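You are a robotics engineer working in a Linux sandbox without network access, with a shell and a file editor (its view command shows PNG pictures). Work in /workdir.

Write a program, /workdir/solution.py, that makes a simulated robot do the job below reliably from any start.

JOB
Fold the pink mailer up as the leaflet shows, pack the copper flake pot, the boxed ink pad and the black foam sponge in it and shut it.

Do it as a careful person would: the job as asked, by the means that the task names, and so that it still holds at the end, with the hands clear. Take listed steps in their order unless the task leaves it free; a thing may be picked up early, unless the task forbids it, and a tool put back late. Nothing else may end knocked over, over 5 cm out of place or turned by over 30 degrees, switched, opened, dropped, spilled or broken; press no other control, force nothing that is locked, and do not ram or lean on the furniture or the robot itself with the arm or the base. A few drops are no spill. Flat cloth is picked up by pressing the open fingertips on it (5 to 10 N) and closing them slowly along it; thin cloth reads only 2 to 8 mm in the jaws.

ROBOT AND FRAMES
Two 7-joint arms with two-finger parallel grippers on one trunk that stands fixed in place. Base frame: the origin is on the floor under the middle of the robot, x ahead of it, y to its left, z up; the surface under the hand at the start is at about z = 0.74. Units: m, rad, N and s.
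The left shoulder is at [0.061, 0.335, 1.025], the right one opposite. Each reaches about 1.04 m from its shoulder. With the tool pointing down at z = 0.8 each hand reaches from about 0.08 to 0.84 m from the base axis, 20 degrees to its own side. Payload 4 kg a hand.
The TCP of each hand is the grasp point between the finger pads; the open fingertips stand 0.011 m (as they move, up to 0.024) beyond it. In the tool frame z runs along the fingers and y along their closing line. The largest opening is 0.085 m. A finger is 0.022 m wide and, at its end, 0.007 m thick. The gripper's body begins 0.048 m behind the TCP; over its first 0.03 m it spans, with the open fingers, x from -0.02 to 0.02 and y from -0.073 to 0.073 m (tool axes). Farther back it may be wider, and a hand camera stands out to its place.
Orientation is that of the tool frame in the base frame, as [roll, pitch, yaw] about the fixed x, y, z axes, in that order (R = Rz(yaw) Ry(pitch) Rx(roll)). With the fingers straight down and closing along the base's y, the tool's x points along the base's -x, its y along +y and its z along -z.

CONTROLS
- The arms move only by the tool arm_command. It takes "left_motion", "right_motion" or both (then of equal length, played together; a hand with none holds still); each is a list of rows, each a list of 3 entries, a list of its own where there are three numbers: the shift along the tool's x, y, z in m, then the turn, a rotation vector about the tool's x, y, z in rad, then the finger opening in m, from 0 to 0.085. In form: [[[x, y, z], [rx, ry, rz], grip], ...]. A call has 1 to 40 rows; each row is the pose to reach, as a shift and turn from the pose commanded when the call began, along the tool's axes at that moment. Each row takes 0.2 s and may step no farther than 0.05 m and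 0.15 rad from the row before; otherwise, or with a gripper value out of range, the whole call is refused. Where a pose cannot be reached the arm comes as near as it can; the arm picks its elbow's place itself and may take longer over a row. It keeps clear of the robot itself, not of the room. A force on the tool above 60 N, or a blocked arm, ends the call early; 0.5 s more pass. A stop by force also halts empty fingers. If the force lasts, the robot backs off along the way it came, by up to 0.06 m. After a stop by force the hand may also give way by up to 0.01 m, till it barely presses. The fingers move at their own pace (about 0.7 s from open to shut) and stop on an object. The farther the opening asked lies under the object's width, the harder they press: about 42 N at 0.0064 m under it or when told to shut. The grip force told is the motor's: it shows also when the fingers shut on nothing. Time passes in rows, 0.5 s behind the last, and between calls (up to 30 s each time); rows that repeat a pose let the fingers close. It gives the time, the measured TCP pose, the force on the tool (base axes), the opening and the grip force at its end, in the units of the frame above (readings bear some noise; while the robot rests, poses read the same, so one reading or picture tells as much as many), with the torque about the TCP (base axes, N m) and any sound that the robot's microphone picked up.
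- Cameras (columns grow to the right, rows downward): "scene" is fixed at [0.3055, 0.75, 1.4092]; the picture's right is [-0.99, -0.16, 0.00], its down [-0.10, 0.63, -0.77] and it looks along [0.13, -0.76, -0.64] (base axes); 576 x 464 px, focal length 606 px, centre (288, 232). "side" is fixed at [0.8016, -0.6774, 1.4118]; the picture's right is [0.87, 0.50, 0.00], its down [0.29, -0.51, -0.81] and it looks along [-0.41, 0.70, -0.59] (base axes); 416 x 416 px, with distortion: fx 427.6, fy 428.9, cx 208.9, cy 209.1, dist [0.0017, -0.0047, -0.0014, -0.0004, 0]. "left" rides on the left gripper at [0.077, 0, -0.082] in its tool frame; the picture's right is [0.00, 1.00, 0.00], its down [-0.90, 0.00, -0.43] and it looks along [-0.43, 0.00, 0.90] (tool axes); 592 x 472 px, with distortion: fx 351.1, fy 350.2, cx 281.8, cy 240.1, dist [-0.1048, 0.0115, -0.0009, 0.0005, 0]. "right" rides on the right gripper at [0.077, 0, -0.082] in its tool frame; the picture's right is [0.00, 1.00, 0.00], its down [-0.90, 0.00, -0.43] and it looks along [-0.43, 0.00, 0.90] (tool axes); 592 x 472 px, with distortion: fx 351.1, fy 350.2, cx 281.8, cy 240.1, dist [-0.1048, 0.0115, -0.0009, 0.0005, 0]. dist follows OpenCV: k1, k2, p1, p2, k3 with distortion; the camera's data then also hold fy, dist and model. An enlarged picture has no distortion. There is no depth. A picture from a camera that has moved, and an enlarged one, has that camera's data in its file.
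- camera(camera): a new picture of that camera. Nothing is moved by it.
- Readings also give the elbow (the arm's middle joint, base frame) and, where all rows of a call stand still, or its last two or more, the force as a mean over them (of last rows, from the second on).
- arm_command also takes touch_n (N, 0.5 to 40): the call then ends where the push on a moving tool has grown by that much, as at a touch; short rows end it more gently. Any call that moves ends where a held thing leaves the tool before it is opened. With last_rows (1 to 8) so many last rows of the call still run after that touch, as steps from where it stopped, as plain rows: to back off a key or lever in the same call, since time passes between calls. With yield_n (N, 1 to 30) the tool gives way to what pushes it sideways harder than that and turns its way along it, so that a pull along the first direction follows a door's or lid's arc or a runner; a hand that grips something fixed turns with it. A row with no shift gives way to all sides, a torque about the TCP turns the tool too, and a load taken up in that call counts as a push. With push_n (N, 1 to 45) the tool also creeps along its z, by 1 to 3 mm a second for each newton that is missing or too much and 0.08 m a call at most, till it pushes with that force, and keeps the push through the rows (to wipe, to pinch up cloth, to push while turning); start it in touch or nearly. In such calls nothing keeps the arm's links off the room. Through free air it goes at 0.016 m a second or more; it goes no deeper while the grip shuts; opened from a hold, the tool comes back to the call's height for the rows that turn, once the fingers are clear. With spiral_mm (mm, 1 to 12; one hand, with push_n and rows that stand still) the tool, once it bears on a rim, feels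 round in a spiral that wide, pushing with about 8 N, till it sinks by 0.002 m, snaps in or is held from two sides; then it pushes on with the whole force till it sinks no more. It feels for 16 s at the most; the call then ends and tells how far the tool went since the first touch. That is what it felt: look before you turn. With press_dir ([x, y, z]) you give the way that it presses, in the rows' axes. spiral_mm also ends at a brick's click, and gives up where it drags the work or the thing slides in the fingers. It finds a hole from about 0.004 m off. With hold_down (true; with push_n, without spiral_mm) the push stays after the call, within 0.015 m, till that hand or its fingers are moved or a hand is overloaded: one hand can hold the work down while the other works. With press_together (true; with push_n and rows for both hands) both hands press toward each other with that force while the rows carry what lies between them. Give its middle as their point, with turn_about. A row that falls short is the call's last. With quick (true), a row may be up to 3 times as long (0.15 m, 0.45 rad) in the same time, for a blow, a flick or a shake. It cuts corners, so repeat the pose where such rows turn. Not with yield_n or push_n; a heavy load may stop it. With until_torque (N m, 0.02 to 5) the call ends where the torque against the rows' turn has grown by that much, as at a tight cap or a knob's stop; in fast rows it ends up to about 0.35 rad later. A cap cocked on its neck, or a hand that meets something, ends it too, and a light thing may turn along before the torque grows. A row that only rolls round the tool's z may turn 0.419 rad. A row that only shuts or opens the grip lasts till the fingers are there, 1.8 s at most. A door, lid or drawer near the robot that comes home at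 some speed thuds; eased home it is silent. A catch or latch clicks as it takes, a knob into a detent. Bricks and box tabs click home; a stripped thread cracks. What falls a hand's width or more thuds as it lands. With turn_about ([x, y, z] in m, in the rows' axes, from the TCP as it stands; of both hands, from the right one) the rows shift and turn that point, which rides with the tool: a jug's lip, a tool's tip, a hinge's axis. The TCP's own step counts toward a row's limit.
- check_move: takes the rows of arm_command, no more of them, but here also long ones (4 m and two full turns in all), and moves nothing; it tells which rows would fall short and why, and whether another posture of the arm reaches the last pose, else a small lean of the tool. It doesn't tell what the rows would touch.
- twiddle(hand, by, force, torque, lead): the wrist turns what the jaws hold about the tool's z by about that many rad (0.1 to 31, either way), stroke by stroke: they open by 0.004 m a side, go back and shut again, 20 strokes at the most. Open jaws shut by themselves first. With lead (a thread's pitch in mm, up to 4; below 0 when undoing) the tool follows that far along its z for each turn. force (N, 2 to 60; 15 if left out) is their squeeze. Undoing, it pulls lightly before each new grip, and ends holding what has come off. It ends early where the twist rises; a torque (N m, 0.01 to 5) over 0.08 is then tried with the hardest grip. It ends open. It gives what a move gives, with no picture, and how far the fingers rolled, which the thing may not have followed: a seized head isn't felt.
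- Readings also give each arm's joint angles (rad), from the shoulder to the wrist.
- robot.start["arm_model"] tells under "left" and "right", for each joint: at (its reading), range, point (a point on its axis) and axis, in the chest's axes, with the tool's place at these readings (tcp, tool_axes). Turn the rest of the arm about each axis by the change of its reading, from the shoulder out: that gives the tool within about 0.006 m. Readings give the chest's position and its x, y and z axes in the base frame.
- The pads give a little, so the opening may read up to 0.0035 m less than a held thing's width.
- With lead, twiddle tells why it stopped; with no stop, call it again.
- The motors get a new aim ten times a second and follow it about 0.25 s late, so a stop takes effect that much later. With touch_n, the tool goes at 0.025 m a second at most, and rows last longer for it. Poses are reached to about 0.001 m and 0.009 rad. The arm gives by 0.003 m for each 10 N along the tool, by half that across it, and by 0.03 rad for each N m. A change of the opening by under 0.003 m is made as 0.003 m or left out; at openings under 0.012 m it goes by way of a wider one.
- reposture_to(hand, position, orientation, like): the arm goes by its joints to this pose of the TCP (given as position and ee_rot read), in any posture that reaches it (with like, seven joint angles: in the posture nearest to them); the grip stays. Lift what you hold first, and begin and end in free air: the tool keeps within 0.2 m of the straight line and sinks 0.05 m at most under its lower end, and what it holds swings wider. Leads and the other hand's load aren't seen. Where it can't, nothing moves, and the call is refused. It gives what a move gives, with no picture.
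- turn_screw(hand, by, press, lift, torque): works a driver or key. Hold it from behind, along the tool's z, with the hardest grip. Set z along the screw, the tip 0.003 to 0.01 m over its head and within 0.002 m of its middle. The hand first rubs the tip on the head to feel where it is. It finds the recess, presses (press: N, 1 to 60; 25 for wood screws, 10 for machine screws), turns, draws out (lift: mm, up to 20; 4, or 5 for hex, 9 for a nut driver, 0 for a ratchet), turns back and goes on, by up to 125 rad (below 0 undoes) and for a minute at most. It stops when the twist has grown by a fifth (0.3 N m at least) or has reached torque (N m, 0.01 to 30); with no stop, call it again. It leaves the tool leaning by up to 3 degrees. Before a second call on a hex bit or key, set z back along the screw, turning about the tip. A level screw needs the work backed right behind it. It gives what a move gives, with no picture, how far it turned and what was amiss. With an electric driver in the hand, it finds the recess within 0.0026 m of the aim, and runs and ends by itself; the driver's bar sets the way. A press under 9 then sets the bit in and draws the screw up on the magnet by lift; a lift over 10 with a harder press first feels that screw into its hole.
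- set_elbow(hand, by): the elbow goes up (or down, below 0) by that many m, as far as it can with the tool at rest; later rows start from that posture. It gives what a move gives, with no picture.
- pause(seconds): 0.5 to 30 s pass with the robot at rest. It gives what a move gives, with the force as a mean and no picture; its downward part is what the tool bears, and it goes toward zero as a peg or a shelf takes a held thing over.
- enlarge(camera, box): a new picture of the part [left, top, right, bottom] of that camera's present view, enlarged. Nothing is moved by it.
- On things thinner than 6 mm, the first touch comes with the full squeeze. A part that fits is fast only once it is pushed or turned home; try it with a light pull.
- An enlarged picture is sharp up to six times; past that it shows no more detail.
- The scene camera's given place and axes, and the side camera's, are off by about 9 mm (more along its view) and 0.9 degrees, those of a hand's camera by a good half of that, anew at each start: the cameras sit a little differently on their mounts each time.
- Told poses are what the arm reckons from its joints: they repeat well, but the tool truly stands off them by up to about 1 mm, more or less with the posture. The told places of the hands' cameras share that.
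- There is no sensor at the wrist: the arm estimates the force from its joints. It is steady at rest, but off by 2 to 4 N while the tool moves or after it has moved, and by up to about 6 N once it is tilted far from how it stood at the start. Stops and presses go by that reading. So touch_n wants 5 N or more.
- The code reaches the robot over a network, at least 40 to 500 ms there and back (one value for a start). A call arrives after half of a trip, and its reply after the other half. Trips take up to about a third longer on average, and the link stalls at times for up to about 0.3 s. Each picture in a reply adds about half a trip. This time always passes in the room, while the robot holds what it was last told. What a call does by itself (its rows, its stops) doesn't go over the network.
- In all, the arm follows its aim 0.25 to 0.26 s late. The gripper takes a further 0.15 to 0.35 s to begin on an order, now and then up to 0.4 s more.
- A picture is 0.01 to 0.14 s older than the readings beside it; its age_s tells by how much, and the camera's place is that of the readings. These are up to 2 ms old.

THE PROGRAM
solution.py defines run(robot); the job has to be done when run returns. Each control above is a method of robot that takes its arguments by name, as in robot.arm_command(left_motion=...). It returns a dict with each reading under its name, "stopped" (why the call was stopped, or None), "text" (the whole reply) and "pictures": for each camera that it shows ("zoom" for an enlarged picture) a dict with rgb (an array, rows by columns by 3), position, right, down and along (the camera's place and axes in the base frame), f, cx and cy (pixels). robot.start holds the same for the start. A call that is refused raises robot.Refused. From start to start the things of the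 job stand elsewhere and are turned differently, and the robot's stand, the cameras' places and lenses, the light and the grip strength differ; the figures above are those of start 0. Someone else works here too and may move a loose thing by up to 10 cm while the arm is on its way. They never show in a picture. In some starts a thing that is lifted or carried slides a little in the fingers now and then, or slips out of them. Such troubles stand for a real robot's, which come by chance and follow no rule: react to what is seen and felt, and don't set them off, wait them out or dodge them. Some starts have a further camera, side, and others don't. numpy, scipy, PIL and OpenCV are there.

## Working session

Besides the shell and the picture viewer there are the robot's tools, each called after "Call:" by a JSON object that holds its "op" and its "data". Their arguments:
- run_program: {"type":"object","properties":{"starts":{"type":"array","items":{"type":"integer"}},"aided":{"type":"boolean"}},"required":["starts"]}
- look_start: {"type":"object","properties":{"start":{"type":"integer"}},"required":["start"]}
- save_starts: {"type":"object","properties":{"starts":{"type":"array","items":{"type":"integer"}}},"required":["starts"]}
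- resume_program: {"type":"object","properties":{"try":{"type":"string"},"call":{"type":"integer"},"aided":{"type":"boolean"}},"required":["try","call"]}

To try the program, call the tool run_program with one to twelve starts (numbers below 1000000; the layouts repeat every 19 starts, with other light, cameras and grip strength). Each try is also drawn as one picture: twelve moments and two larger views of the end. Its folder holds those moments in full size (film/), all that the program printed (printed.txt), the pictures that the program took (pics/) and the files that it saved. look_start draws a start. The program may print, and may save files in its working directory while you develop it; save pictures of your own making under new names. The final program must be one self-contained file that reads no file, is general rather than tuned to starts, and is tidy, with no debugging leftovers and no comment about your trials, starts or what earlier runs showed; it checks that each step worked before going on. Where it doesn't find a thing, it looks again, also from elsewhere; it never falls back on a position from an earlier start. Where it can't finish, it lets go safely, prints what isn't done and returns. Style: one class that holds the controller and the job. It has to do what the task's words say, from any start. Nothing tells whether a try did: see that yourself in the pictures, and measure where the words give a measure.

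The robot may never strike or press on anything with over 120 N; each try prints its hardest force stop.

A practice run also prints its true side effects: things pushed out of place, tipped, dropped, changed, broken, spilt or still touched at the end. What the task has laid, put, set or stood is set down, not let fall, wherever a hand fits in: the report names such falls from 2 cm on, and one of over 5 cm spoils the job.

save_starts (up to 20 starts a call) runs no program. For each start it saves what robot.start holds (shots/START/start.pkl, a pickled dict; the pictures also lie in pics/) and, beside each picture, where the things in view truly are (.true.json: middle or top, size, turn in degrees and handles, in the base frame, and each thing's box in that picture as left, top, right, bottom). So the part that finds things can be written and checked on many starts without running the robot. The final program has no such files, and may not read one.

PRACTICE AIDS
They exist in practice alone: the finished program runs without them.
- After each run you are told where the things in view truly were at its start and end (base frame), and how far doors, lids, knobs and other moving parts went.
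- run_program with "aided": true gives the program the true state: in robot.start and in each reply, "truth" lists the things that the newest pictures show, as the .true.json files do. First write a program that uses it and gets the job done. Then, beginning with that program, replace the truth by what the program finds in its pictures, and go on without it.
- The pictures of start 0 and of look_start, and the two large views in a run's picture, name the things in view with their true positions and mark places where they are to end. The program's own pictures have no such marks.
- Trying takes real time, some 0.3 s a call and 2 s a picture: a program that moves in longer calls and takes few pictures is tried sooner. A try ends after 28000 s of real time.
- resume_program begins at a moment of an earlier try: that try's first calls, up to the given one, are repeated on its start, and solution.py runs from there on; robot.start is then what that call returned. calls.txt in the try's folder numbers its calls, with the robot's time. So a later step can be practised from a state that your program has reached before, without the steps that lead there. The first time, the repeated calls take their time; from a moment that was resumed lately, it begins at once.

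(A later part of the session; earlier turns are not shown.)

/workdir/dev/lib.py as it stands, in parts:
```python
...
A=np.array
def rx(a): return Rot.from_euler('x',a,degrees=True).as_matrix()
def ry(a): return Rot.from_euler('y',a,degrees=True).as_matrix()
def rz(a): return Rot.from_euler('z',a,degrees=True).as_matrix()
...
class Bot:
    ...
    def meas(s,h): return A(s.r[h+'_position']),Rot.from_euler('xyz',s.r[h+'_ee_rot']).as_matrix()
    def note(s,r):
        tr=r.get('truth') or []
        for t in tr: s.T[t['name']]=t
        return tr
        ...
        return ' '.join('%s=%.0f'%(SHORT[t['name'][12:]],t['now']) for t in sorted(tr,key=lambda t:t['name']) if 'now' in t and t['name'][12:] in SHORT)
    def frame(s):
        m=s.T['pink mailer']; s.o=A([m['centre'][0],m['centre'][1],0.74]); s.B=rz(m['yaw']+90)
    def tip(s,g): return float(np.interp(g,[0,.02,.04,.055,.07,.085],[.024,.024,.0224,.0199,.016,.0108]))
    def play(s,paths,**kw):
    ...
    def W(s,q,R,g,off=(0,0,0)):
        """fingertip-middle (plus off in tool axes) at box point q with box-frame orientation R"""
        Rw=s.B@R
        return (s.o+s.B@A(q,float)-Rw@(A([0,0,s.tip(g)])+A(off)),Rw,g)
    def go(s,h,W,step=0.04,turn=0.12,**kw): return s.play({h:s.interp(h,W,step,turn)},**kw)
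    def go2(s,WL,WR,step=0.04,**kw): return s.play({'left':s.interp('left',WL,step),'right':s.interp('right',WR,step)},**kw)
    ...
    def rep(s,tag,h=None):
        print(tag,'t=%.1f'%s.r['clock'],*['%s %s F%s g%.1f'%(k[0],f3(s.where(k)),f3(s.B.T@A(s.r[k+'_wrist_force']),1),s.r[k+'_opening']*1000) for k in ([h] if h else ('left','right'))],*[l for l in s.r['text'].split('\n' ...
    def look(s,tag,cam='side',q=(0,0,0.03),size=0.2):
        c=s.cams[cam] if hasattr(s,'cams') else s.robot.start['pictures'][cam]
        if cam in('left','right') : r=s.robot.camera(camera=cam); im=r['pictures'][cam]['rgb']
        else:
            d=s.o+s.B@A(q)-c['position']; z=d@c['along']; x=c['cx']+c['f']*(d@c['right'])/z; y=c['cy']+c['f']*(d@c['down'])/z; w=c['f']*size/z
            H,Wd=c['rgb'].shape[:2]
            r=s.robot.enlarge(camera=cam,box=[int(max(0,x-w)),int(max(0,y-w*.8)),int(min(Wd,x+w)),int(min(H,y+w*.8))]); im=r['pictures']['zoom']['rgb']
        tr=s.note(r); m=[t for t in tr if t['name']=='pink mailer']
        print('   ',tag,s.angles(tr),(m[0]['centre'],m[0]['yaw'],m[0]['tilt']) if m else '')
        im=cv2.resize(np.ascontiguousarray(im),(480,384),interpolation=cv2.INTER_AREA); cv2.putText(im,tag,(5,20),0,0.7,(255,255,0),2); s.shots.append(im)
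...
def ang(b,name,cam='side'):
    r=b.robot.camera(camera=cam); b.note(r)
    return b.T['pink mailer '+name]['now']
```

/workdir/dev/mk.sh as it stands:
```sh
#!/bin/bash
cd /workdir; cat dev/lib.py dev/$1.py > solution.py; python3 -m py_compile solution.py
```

```bash
cd /workdir
python3 - <<'E'
s=open('/workdir/dev/lib.py').read()
s=s.replace("c=s.cams[cam] if hasattr(s,'cams') else s.robot.start['pictures'][cam]",
"""if not hasattr(s,'cams'): s.cams={k:v for k,v in s.robot.start['pictures'].items() if k in('scene','side')}
        if cam not in s.cams: s.cams[cam]=s.robot.camera(camera=cam)['pictures'][cam]
        c=s.cams[cam]""")
s=s.replace("""    def frame(s):
""","""    def frame(s):
        if 'pink mailer' not in s.T: s.note(s.robot.camera(camera='scene'))
""")
open('/workdir/dev/lib.py','w').write(s)
E
cat > dev/e4.py <<'E'
def exp(b):
    b.frame(); b.B=rz(2)
    g=0.035; v=-0.035
    RR=ry(-20)@rz(90)@D
    def at(a,r,R=RR,g=0): return b.W([-0.0565-r*np.cos(np.radians(a)),v,r*np.sin(np.radians(a))],R,g,(0,-0.004,0))
    p,R=b.cmd['left']; b.go('left',[(p+A([0,0,0.1]),R,0.085)])
    RL=rx(-25)@rz(90)@D
    b.go('left',[b.W([0,0.2,0.1],RL,0.075),b.W([0,0.2,0.01],RL,0.075)])
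    b.go('left',[b.W([0,0.2,0.002],RL,0.075)]); b.rep('hold','left')
    b.go('right',[at(50,0.09,g=g),at(30,0.09)]); print('free',ang(b,'front wall'))
    b.go('right',[at(30,0.05)])
    for top,hold in ((120,0),(120,25),(140,0),(150,0),(160,0),(160,0),(170,0),(176,0)):
        b.go('right',[at(a,0.05) for a in list(range(50,top,10))+[top]])
        if hold: b.robot.pause(seconds=hold)
        a1=ang(b,'front wall'); b.rep('top','right')
        if top in (176,140): b.look(str(top),'side',(-0.04,-0.05,0.03),0.12)
        b.go('right',[at(a,0.05) for a in range(top,39,-10)]); print(top,hold,'held',a1,'released',ang(b,'front wall'))
    b.robot.pause(seconds=30)
    b.look('end','side',(-0.06,-0.05,0.03),0.12)
E
dev/mk.sh e4
```

```text
(no output)
```

Call:
{"op": "resume_program", "data": {"try": "017_start8", "call": 53, "aided": true}}

```text
start 8: the program ran to its end; ended at 273 s after 44 calls; force stops 0; side effects: order box left inner is still touched; picture: runs/018_start8/film.png
truly, at the start (base frame, m): pink mailer middle [0.376, 0.015, 0.741], turned -89.0 degrees; copper flake pot middle [0.301, 0.36, 0.756], turned 168.0 degrees; pink mailer inside top [0.38, 0.015, 0.743], turned -89.0 degrees; boxed ink pad middle [0.312, -0.302, 0.751], turned -135.0 degrees; black foam sponge middle [0.442, -0.252, 0.749]; pink mailer right inner wall middle [0.381, -0.179, 0.741], turned to 0.0 degrees (shut 90.0, open 0.0); pink mailer right back ear middle [0.466, -0.098, 0.741], turned to 0.0 degrees (shut 90.0, open 0.0); pink mailer right wall top middle [0.38, -0.145, 0.741], turned to 0.0 degrees (shut 90.0, open 0.0); pink mailer right lid wing middle [0.554, -0.086, 0.741], turned to 0.0 degrees (shut 90.0, open 0.0); pink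 mailer right outer wall middle [0.379, -0.11, 0.741], turned to -0.0 degrees (shut 90.0, open 0.0); pink mailer left back ear middle [0.46, 0.132, 0.741], turned to 0.0 degrees (shut 90.0, open 0.0); pink mailer left wall top middle [0.372, 0.175, 0.741], turned to 0.0 degrees (shut 90.0, open 0.0); pink mailer left outer wall middle [0.373, 0.14, 0.741], turned to -0.0 degrees (shut 90.0, open 0.0); pink mailer left inner wall middle [0.371, 0.209, 0.741], turned to 0.0 degrees (shut 90.0, open 0.0); pink mailer right front ear middle [0.292, -0.102, 0.741], turned to -0.0 degrees (shut 90.0, open 0.0); pink mailer left lid wing middle [0.548, 0.125, 0.741], turned to 0.0 degrees (shut 90.0, open 0.0)
truly, at the end (base frame, m): pink mailer middle [0.398, 0.016, 0.742], turned -86.0 degrees; copper flake pot middle [0.301, 0.36, 0.756], turned 168.0 degrees; pink mailer inside top [0.402, 0.017, 0.743], turned -86.0 degrees; boxed ink pad middle [0.312, -0.302, 0.751], turned -135.0 degrees; black foam sponge middle [0.442, -0.252, 0.749]; pink mailer left inner wall middle [0.384, 0.21, 0.741], turned to 0.1 degrees (shut 90.0, open 0.0); pink mailer left wall top middle [0.387, 0.176, 0.741], turned to -0.1 degrees (shut 90.0, open 0.0); pink mailer front wall middle [0.341, 0.012, 0.773], turned to 87.8 degrees (shut 90.0, open 0.0); pink mailer left outer wall middle [0.389, 0.141, 0.742], turned to 0.0 degrees (shut 90.0, open 0.0); pink mailer right front ear middle [0.343, -0.102, 0.771], turned to -13.2 degrees (shut 90.0, open 0.0); pink mailer left front ear middle [0.327, 0.126, 0.771], turned to -13.2 degrees (shut 90.0, open 0.0); pink mailer left back ear middle [0.476, 0.137, 0.742], turned to 0.1 degrees (shut 90.0, open 0.0); pink mailer right outer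 wall middle [0.407, -0.108, 0.742], turned to 0.1 degrees (shut 90.0, open 0.0); pink mailer right wall top middle [0.41, -0.143, 0.742], turned to 0.0 degrees (shut 90.0, open 0.0); pink mailer right inner wall middle [0.412, -0.177, 0.742], turned to -0.0 degrees (shut 90.0, open 0.0); pink mailer left lid wing middle [0.565, 0.134, 0.742], turned to 0.0 degrees (shut 90.0, open 0.0)
truly, parts that move: pink mailer right inner wall turns from 90 (shut) to 0 (open) degrees: 0 at the start, 0 to 0 on the way, -0 at the end; pink mailer right back ear turns from 90 (shut) to 0 (open) degrees: 0 at the start, 0 to 0.1 on the way, 0.1 at the end; pink mailer right wall top turns from 90 (shut) to 0 (open) degrees: 0 at the start, 0 to 0 on the way, 0 at the end; pink mailer right lid wing turns from 90 (shut) to 0 (open) degrees: 0 at the start, 0 to 0 on the way, 0 at the end; pink mailer right outer wall turns from 90 (shut) to 0 (open) degrees: -0 at the start, -0 to 0.1 on the way, 0.1 at the end; pink mailer left back ear turns from 90 (shut) to 0 (open) degrees: 0 at the start, 0 to 0.1 on the way, 0.1 at the end; pink mailer left wall top turns from 90 (shut) to 0 (open) degrees: 0 at the start, -0.1 to 0 on the way, -0.1 at the end; pink mailer left outer wall turns from 90 (shut) to 0 (open) degrees: -0 at the start, -0.1 to 0.1 on the way, 0 at the end
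  STOP stopped in row 3 (left hand): the held thing left the tool; the commanded pose is now the measured one
hold t=149.8 l [0.1 199.1 6.9] F[0.3 -2.5 14.0] g76.8
free 62.3
top t=156.2 r [-35.2 -35.1 42.9] F[-3.0 1.9 1.1] g0.0
120 0 held 113.4 released 63.9
top t=162.6 r [-35.6 -35.6 42.6] F[-4.2 2.2 1.7] g0.0
120 25 held 113.2 released 65.6
top t=195.3 r [-21.6 -34.6 32.1] F[-4.3 0.5 3.9] g0.0
    140 B=-0 F=134 Lbe=0 Lfe=-0 Li=0 Lo=0 Lt=-0 Rbe=0 Rfe=-0 Ro=0 Rt=-0 ([0.391, 0.014, 0.742], -88.0, 0)
140 0 held 134.1 released 75.0
top t=203.8 r [-18.5 -34.8 28.8] F[-7.5 -0.0 11.4] g0.0
150 0 held 139.7 released 79.2
top t=211.5 r [-16.2 -34.5 26.7] F[-10.9 -4.5 25.8] g0.0
160 0 held 142.8 released 82.6
top t=219.5 r [-16.6 -34.8 26.0] F[-12.6 -3.1 23.3] g0.0
160 0 held 144.1 released 84.2
top t=227.6 r [-9.5 -33.6 23.7] F[-7.6 -1.8 34.3] g0.0
170 0 held 146.3 released 85.9
top t=236.3 r [-13.0 -34.8 20.2] F[-13.1 -8.0 40.4] g0.0
    176 B=-0 F=149 Lbe=0 Lfe=-27 Li=0 Lo=0 Lt=-0 Rbe=0 Rfe=-27 Ro=0 Rt=0 ([0.398, 0.016, 0.741], -86.0, 0)
176 0 held 147.7 released 87.8
    end F=88 Lbe=0 Lfe=-13 Li=0 Lw=0 Lo=0 Lt=-0 Rfe=-13 Ri=-0 Ro=0 Rt=0 ([0.398, 0.016, 0.742], -86.0, 0)
```

View /workdir/runs/018_start8/sheet0.jpg

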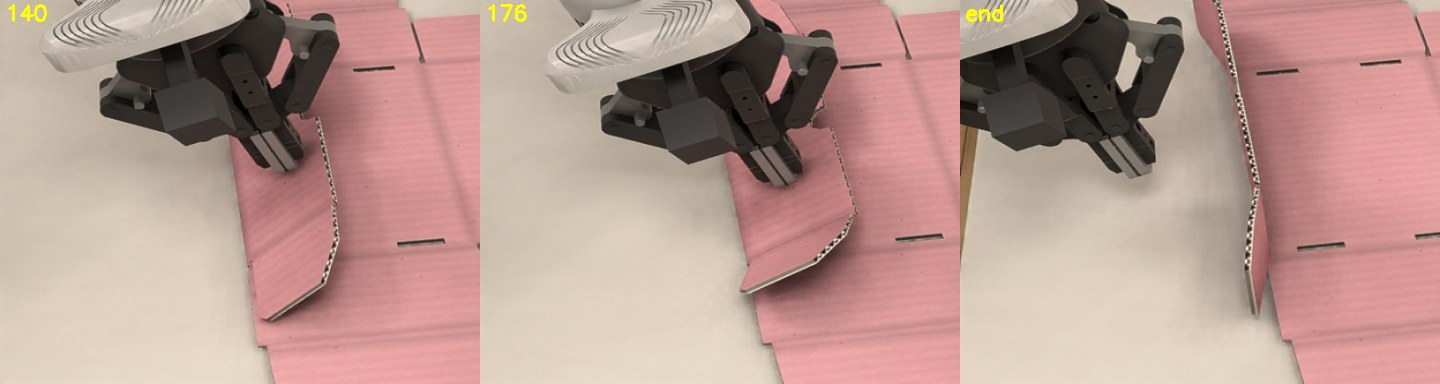

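```bash
cd /workdir
cat > dev/e5.py <<'E'
def exp(b):
    b.frame(); out=[]
    def snap(cam):
        r=b.robot.camera(camera=cam); out.append((cam,r['pictures'][cam],{h:b.meas(h) for h in('left','right')},dict(b.g)))
    V=ry(25)@D
    b.go('right',[(A([0.45,-0.4,1.05]),D,0.085)])
    for p,yaw in (([0.42,0.015,1.0],0),([0.52,0.015,0.98],0),([0.42,0.12,0.92],0),([0.42,-0.1,0.92],0),([0.58,0.12,0.90],0),([0.376,0.0,1.0],90)):
        b.go('left',[(A(p),rz(yaw)@V,0.0)]); snap('left')
    # profiles of the right hand
    RL=rx(-65)@rz(90)@D
    b.go2([(A([0.45,0.2,0.90]),RL,0.085)],[(A([0.45,-0.12,0.90]),D,0.085)]); snap('left')
    b.go('right',[(A([0.45,-0.12,0.90]),rz(-90)@D,0.085)]); snap('left')
    b.go('right',[(A([0.45,-0.12,0.90]),rz(-90)@D,0.0)]*5); snap('left')
    b.go('right',[(A([0.45,-0.12,0.90]),rz(-90)@D,0.04)]*5); snap('left')
    pickle.dump(out,open('snaps.pkl','wb'))
E
dev/mk.sh e5
```

```text
(no output)
```

Call:
{"op": "run_program", "data": {"starts": [8], "aided": true}}

```text
start 8: the program ran to its end; ended at 36 s after 21 calls; force stops 0; side effects: none; picture: runs/019_start8/film.png
truly, at the start (base frame, m): pink mailer middle [0.376, 0.015, 0.741], turned -89.0 degrees; copper flake pot middle [0.301, 0.36, 0.756], turned 168.0 degrees; pink mailer inside top [0.38, 0.015, 0.743], turned -89.0 degrees; boxed ink pad middle [0.312, -0.302, 0.751], turned -135.0 degrees; black foam sponge middle [0.442, -0.252, 0.749]; pink mailer right inner wall middle [0.381, -0.179, 0.741], turned to 0.0 degrees (shut 90.0, open 0.0); pink mailer right back ear middle [0.466, -0.098, 0.741], turned to 0.0 degrees (shut 90.0, open 0.0); pink mailer right wall top middle [0.38, -0.145, 0.741], turned to 0.0 degrees (shut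 90.0, open 0.0); pink mailer right lid wing middle [0.554, -0.086, 0.741], turned to 0.0 degrees (shut 90.0, open 0.0); pink mailer right outer wall middle [0.379, -0.11, 0.741], turned to -0.0 degrees (shut 90.0, open 0.0); pink mailer left back ear middle [0.46, 0.132, 0.741], turned to 0.0 degrees (shut 90.0, open 0.0); pink mailer left wall top middle [0.372, 0.175, 0.741], turned to 0.0 degrees (shut 90.0, open 0.0); pink mailer left outer wall middle [0.373, 0.14, 0.741], turned to -0.0 degrees (shut 90.0, open 0.0); pink mailer left inner wall middle [0.371, 0.209, 0.741], turned to 0.0 degrees (shut 90.0, open 0.0); pink mailer right front ear middle [0.292, -0.102, 0.741], turned to -0.0 degrees (shut 90.0, open 0.0); pink mailer left lid wing middle [0.548, 0.125, 0.741], turned to 0.0 degrees (shut 90.0, open 0.0)
truly, at the end (base frame, m): pink mailer middle [0.376, 0.015, 0.741], turned -89.0 degrees; copper flake pot middle [0.301, 0.36, 0.756], turned 168.0 degrees; pink mailer inside top [0.38, 0.015, 0.743], turned -89.0 degrees; boxed ink pad middle [0.312, -0.302, 0.751], turned -135.0 degrees; black foam sponge middle [0.442, -0.252, 0.749]; pink mailer right back ear middle [0.466, -0.098, 0.741], turned to 0.0 degrees (shut 90.0, open 0.0); pink mailer left back ear middle [0.46, 0.132, 0.741], turned to 0.0 degrees (shut 90.0, open 0.0); pink mailer right outer wall middle [0.379, -0.11, 0.741], turned to -0.0 degrees (shut 90.0, open 0.0); pink mailer right wall top middle [0.38, -0.145, 0.741], turned to 0.0 degrees (shut 90.0, open 0.0); pink mailer left inner wall middle [0.371, 0.209, 0.741], turned to 0.0 degrees (shut 90.0, open 0.0); pink mailer left wall top middle [0.372, 0.175, 0.741], turned to 0.0 degrees (shut 90.0, open 0.0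); pink mailer right inner wall middle [0.381, -0.179, 0.741], turned to 0.0 degrees (shut 90.0, open 0.0); pink mailer left outer wall middle [0.373, 0.14, 0.741], turned to -0.0 degrees (shut 90.0, open 0.0); pink mailer right lid wing middle [0.554, -0.086, 0.741], turned to 0.0 degrees (shut 90.0, open 0.0); pink mailer left lid wing middle [0.548, 0.125, 0.741], turned to 0.0 degrees (shut 90.0, open 0.0); pink mailer back wall middle [0.464, 0.017, 0.741], turned to -0.0 degrees (shut 90.0, open 0.0)
truly, parts that move: pink mailer right inner wall turns from 90 (shut) to 0 (open) degrees: 0 at the start, 0 to 0 on the way, 0 at the end; pink mailer right back ear turns from 90 (shut) to 0 (open) degrees: 0 at the start, 0 to 0 on the way, 0 at the end; pink mailer right wall top turns from 90 (shut) to 0 (open) degrees: 0 at the start, 0 to 0 on the way, 0 at the end; pink mailer right lid wing turns from 90 (shut) to 0 (open) degrees: 0 at the start, 0 to 0 on the way, 0 at the end; pink mailer right outer wall turns from 90 (shut) to 0 (open) degrees: -0 at the start, -0 to -0 on the way, -0 at the end; pink mailer left back ear turns from 90 (shut) to 0 (open) degrees: 0 at the start, 0 to 0 on the way, 0 at the end; pink mailer left wall top turns from 90 (shut) to 0 (open) degrees: 0 at the start, 0 to 0 on the way, 0 at the end; pink mailer left outer wall turns from 90 (shut) to 0 (open) degrees: -0 at the start, -0 to -0 on the way, -0 at the end
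```

```bash
cd /workdir && ls && ls dev runs && cat dev/lib.py && cat dev/e1.py && cat dev/e5.py && cat dev/mk.sh
```

```text
__pycache__
dev
pics
runs
shots
solution.py
start0
dev:
e1.py
e2.py
e3.py
e4.py
e5.py
lib.py
mk.sh

runs:
002_start8
003_start8
004_start8
005_start8
006_start8
007_start8
008_start8
009_start8
010_start8
011_start8
012_start8
013_start8
014_start8
015_start8
016_start8
017_start8
018_start8
019_start8
import numpy as np, json, pickle, time
from scipy.spatial.transform import Rotation as Rot
from PIL import Image
import cv2
D=np.diag([-1.,1,-1])
A=np.array
def rx(a): return Rot.from_euler('x',a,degrees=True).as_matrix()
def ry(a): return Rot.from_euler('y',a,degrees=True).as_matrix()
def rz(a): return Rot.from_euler('z',a,degrees=True).as_matrix()
def f3(v,k=1000): return '['+' '.join('%.1f'%(x*k) for x in v)+']'
SHORT={'front wall':'F','back wall':'B','lid':'lid','tuck flap':'tuck','left lid wing':'Lw','right lid wing':'Rw','left front ear':'Lfe','right front ear':'Rfe','left back ear':'Lbe','right back ear':'Rbe','left outer wall':'Lo','left wall top':'Lt','left inner wall':'Li','right outer wall':'Ro','right wall top':'Rt','right inner wall':'Ri'}
class Bot:
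    def __init__(s,robot):
        s.robot=robot; s.r=robot.start; s.n=0
        if 'left_position' not in s.r: s.r=robot.pause(seconds=0.5)
        s.cmd={h:s.meas(h) for h in('left','right')}
        s.g={h:min(0.085,max(0,s.r[h+'_opening'])) for h in('left','right')}
        s.T={}; s.note(robot.start); s.shots=[]
        s.o=np.zeros(3); s.B=np.eye(3)
    def meas(s,h): return A(s.r[h+'_position']),Rot.from_euler('xyz',s.r[h+'_ee_rot']).as_matrix()
    def note(s,r):
        tr=r.get('truth') or []
        for t in tr: s.T[t['name']]=t
        return tr
    def angles(s,tr):
        return ' '.join('%s=%.0f'%(SHORT[t['name'][12:]],t['now']) for t in sorted(tr,key=lambda t:t['name']) if 'now' in t and t['name'][12:] in SHORT)
    def frame(s):
        if 'pink mailer' not in s.T: s.note(s.robot.camera(camera='scene'))
        m=s.T['pink mailer']; s.o=A([m['centre'][0],m['centre'][1],0.74]); s.B=rz(m['yaw']+90)
    def tip(s,g): return float(np.interp(g,[0,.02,.04,.055,.07,.085],[.024,.024,.0224,.0199,.016,.0108]))
    def play(s,paths,**kw):
        n=max(len(p) for p in paths.values())
        for k in range(0,n,40):
            a={}
            for h,P in paths.items():
                P=(P+[P[-1]]*n)[:n][k:k+40]; p0,R0=s.cmd[h]
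                a[h+'_motion']=[[(R0.T@(p-p0)).tolist(),Rot.from_matrix(R0.T@R).as_rotvec().tolist(),float(g)] for p,R,g in P]
                s.cmd[h]=P[-1][:2]; s.g[h]=P[-1][2]
            s.r=s.robot.arm_command(**a,**kw); s.n+=1
            if s.r['stopped'] or kw.get('push_n'):
                print('  STOP',s.r['stopped'])
                for h in paths: s.cmd[h]=s.meas(h)
                break
            for h in paths:
                e=np.linalg.norm(s.meas(h)[0]-s.cmd[h][0])
                if e>0.02: print('  OFF',h,f3(s.meas(h)[0]-s.cmd[h][0]),[l for l in s.r['text'].split('\n') if not l.startswith(('left_','right_','chest','clock'))])
        return s.r
    def interp(s,h,W,step=0.04,turn=0.12):
        p0,R0=s.cmd[h]; out=[]
        for p,R,g in W:
            w=Rot.from_matrix(R0.T@R).as_rotvec()
            n=int(max(np.linalg.norm(p-p0)/step,np.linalg.norm(w)/turn))+1
            out+=[(p0+(p-p0)*k/n,R0@Rot.from_rotvec(w*k/n).as_matrix(),g) for k in range(1,n+1)]
            p0,R0=p,R
        return out
    def W(s,q,R,g,off=(0,0,0)):
        """fingertip-middle (plus off in tool axes) at box point q with box-frame orientation R"""
        Rw=s.B@R
        return (s.o+s.B@A(q,float)-Rw@(A([0,0,s.tip(g)])+A(off)),Rw,g)
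    def go(s,h,W,step=0.04,turn=0.12,**kw): return s.play({h:s.interp(h,W,step,turn)},**kw)
    def go2(s,WL,WR,step=0.04,**kw): return s.play({'left':s.interp('left',WL,step),'right':s.interp('right',WR,step)},**kw)
    def where(s,h):
        p,R=s.meas(h); return s.B.T@(p+R@A([0,0,s.tip(s.g[h])])-s.o)
    def rep(s,tag,h=None):
        print(tag,'t=%.1f'%s.r['clock'],*['%s %s F%s g%.1f'%(k[0],f3(s.where(k)),f3(s.B.T@A(s.r[k+'_wrist_force']),1),s.r[k+'_opening']*1000) for k in ([h] if h else ('left','right'))],*[l for l in s.r['text'].split('\n') if 'sound' in l or 'heard' in l])
    def look(s,tag,cam='side',q=(0,0,0.03),size=0.2):
        if not hasattr(s,'cams'): s.cams={k:v for k,v in s.robot.start['pictures'].items() if k in('scene','side')}
        if cam not in s.cams: s.cams[cam]=s.robot.camera(camera=cam)['pictures'][cam]
        c=s.cams[cam]
        if cam in('left','right') : r=s.robot.camera(camera=cam); im=r['pictures'][cam]['rgb']
        else:
            d=s.o+s.B@A(q)-c['position']; z=d@c['along']; x=c['cx']+c['f']*(d@c['right'])/z; y=c['cy']+c['f']*(d@c['down'])/z; w=c['f']*size/z
            H,Wd=c['rgb'].shape[:2]
            r=s.robot.enlarge(camera=cam,box=[int(max(0,x-w)),int(max(0,y-w*.8)),int(min(Wd,x+w)),int(min(H,y+w*.8))]); im=r['pictures']['zoom']['rgb']
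        tr=s.note(r); m=[t for t in tr if t['name']=='pink mailer']
        print('   ',tag,s.angles(tr),(m[0]['centre'],m[0]['yaw'],m[0]['tilt']) if m else '')
        im=cv2.resize(np.ascontiguousarray(im),(480,384),interpolation=cv2.INTER_AREA); cv2.putText(im,tag,(5,20),0,0.7,(255,255,0),2); s.shots.append(im)
    def sheet(s):
        n=len(s.shots)
        for k in range(0,n,12):
            S=s.shots[k:k+12]; c=min(len(S),4 if len(S)>6 else 3); Wd=np.zeros((384*((len(S)+c-1)//c),480*c,3),np.uint8)
            for j,im in enumerate(S): Wd[j//c*384:j//c*384+384,j%c*480:j%c*480+480]=im
            Image.fromarray(Wd).save('sheet%d.jpg'%(k//12),quality=88)
def run(robot):
    b=Bot(robot)
    try: exp(b)
    finally: b.sheet()
def ang(b,name,cam='side'):
    r=b.robot.camera(camera=cam); b.note(r)
    return b.T['pink mailer '+name]['now']
def exp(b):
    b.frame(); b.B=rz(1.5)
    RL=ry(20)@rz(180)@D
    RR=ry(-5)@rz(90)@D; g=0.035; v=-0.035
    def at(a,r,R=RR,dz=0): return b.W([-0.0565-r*np.cos(np.radians(a)),v,dz-0.0008+r*np.sin(np.radians(a))],R,g,(0,g/2,0))
    b.go('left',[b.W([0.06,0.1,0.2],rz(90)@D,0.085)])
    b.go2([b.W([0.02,v+0.01,0.05],RL,0.085,(0.011,0,0))],[at(0,0.068,dz=0.05)])
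    b.go2([b.W([0.02,v+0.01,0.008],RL,0.085,(0.011,0,0))],[at(0,0.068,dz=0.008)])
    b.go('left',[b.W([0.02,v+0.01,-0.013],RL,0.085,(0.011,0,0))]*3); b.rep('hold','left')
    b.go('right',[at(0,0.068)]);b.rep('dn','right')
    b.go('right',[at(0,0.053)],step=0.003); b.rep('pre')
    for a in (5,10,15,20,25,30,40,50):
        b.go('right',[at(a,0.053-0.002*min(a,20)/20)],step=0.003); print(a,ang(b,'front wall'),f3(b.where('right')),f3(b.r['right_wrist_force'],1))
    RR=ry(-18)@rz(90)@D
    b.look('50','side',(-0.06,-0.05,0.03),0.12)
    b.go('right',[at(50,0.08,RR),at(15,0.08,RR)])
    print('rel',ang(b,'front wall'))
    if b.T['pink mailer front wall']['now']<8: return
    RR=ry(-30)@rz(90)@D
    b.go('right',[at(3,0.08,RR),at(3,0.05,RR)])
    for top in (60,90,110,130):
        b.go('right',[at(a,0.05,RR) for a in range(top-50,top+1,10)]); a1=ang(b,'front wall'); b.rep('top')
        if top in (90,130): b.look(str(top),'side',(-0.06,-0.05,0.03),0.12)
        b.go('right',[at(a,0.05,RR) for a in range(top,top-51,-10)]); a2=ang(b,'front wall')
        b.robot.pause(seconds=20); print(top,'held',a1,'released',a2,'after 20s',ang(b,'front wall'))
    b.look('end','side',(-0.06,-0.05,0.03),0.12)
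def exp(b):
    b.frame(); out=[]
    def snap(cam):
        r=b.robot.camera(camera=cam); out.append((cam,r['pictures'][cam],{h:b.meas(h) for h in('left','right')},dict(b.g)))
    V=ry(25)@D
    b.go('right',[(A([0.45,-0.4,1.05]),D,0.085)])
    for p,yaw in (([0.42,0.015,1.0],0),([0.52,0.015,0.98],0),([0.42,0.12,0.92],0),([0.42,-0.1,0.92],0),([0.58,0.12,0.90],0),([0.376,0.0,1.0],90)):
        b.go('left',[(A(p),rz(yaw)@V,0.0)]); snap('left')
    # profiles of the right hand
    RL=rx(-65)@rz(90)@D
    b.go2([(A([0.45,0.2,0.90]),RL,0.085)],[(A([0.45,-0.12,0.90]),D,0.085)]); snap('left')
    b.go('right',[(A([0.45,-0.12,0.90]),rz(-90)@D,0.085)]); snap('left')
    b.go('right',[(A([0.45,-0.12,0.90]),rz(-90)@D,0.0)]*5); snap('left')
    b.go('right',[(A([0.45,-0.12,0.90]),rz(-90)@D,0.04)]*5); snap('left')
    pickle.dump(out,open('snaps.pkl','wb'))
#!/bin/bash
cd /workdir; cat dev/lib.py dev/$1.py > solution.py; python3 -m py_compile solution.py
```

View /workdir/start0/pics/000_scene.png

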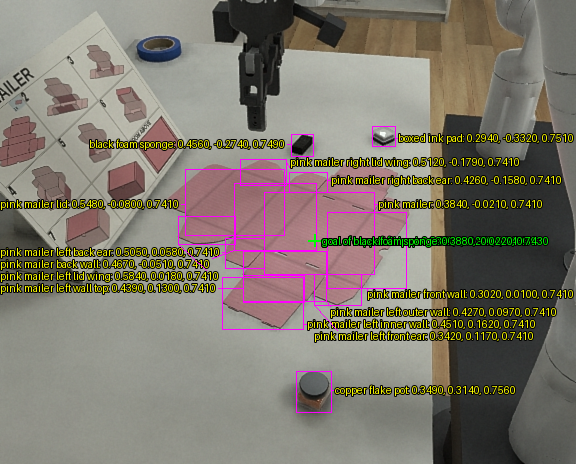

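```bash
cd /workdir && mkdir -p tmp && cat > tmp/a1.py <<'E'
import pickle,numpy as np,cv2
from PIL import Image
S=pickle.load(open('runs/019_start8/snaps.pkl','rb'))
ims=[s[1]['rgb'] for s in S]
print([ (k,type(v)) for k,v in S[0][1].items()])
print({k:v for k,v in S[0][1].items() if k!='rgb'})
H,W=ims[0].shape[:2]
sh=np.zeros((H*2,W*3,3),np.uint8)
for j in range(6): sh[j//3*H:j//3*H+H,j%3*W:j%3*W+W]=ims[j]
Image.fromarray(sh).save('tmp/s1.png')
sh=np.zeros((H*2,W*2,3),np.uint8)
for j in range(4): sh[j//2*H:j//2*H+H,j%2*W:j%2*W+W]=ims[6+j]
Image.fromarray(sh).save('tmp/s2.png')
E
python3 tmp/a1.py; cat runs/019_start8/printed.txt | head -30
```

```text
[('position', <class 'numpy.ndarray'>), ('right', <class 'numpy.ndarray'>), ('down', <class 'numpy.ndarray'>), ('along', <class 'numpy.ndarray'>), ('f', <class 'float'>), ('cx', <class 'float'>), ('cy', <class 'float'>), ('fy', <class 'float'>), ('dist', <class 'numpy.ndarray'>), ('model', <class 'str'>), ('age_s', <class 'float'>), ('rgb', <class 'numpy.ndarray'>)]
{'position': array([0.3856, 0.0142, 1.1067]), 'right': array([-0.001 ,  1.    ,  0.0036]), 'down': array([1.    , 0.001 , 0.0055]), 'along': array([ 0.0055,  0.0036, -1.    ]), 'f': 351.1, 'cx': 281.8, 'cy': 240.1, 'fy': 350.2, 'dist': array([-0.1048,  0.0115, -0.0009,  0.0005,  0.    ]), 'model': 'radial', 'age_s': 0.048}
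```

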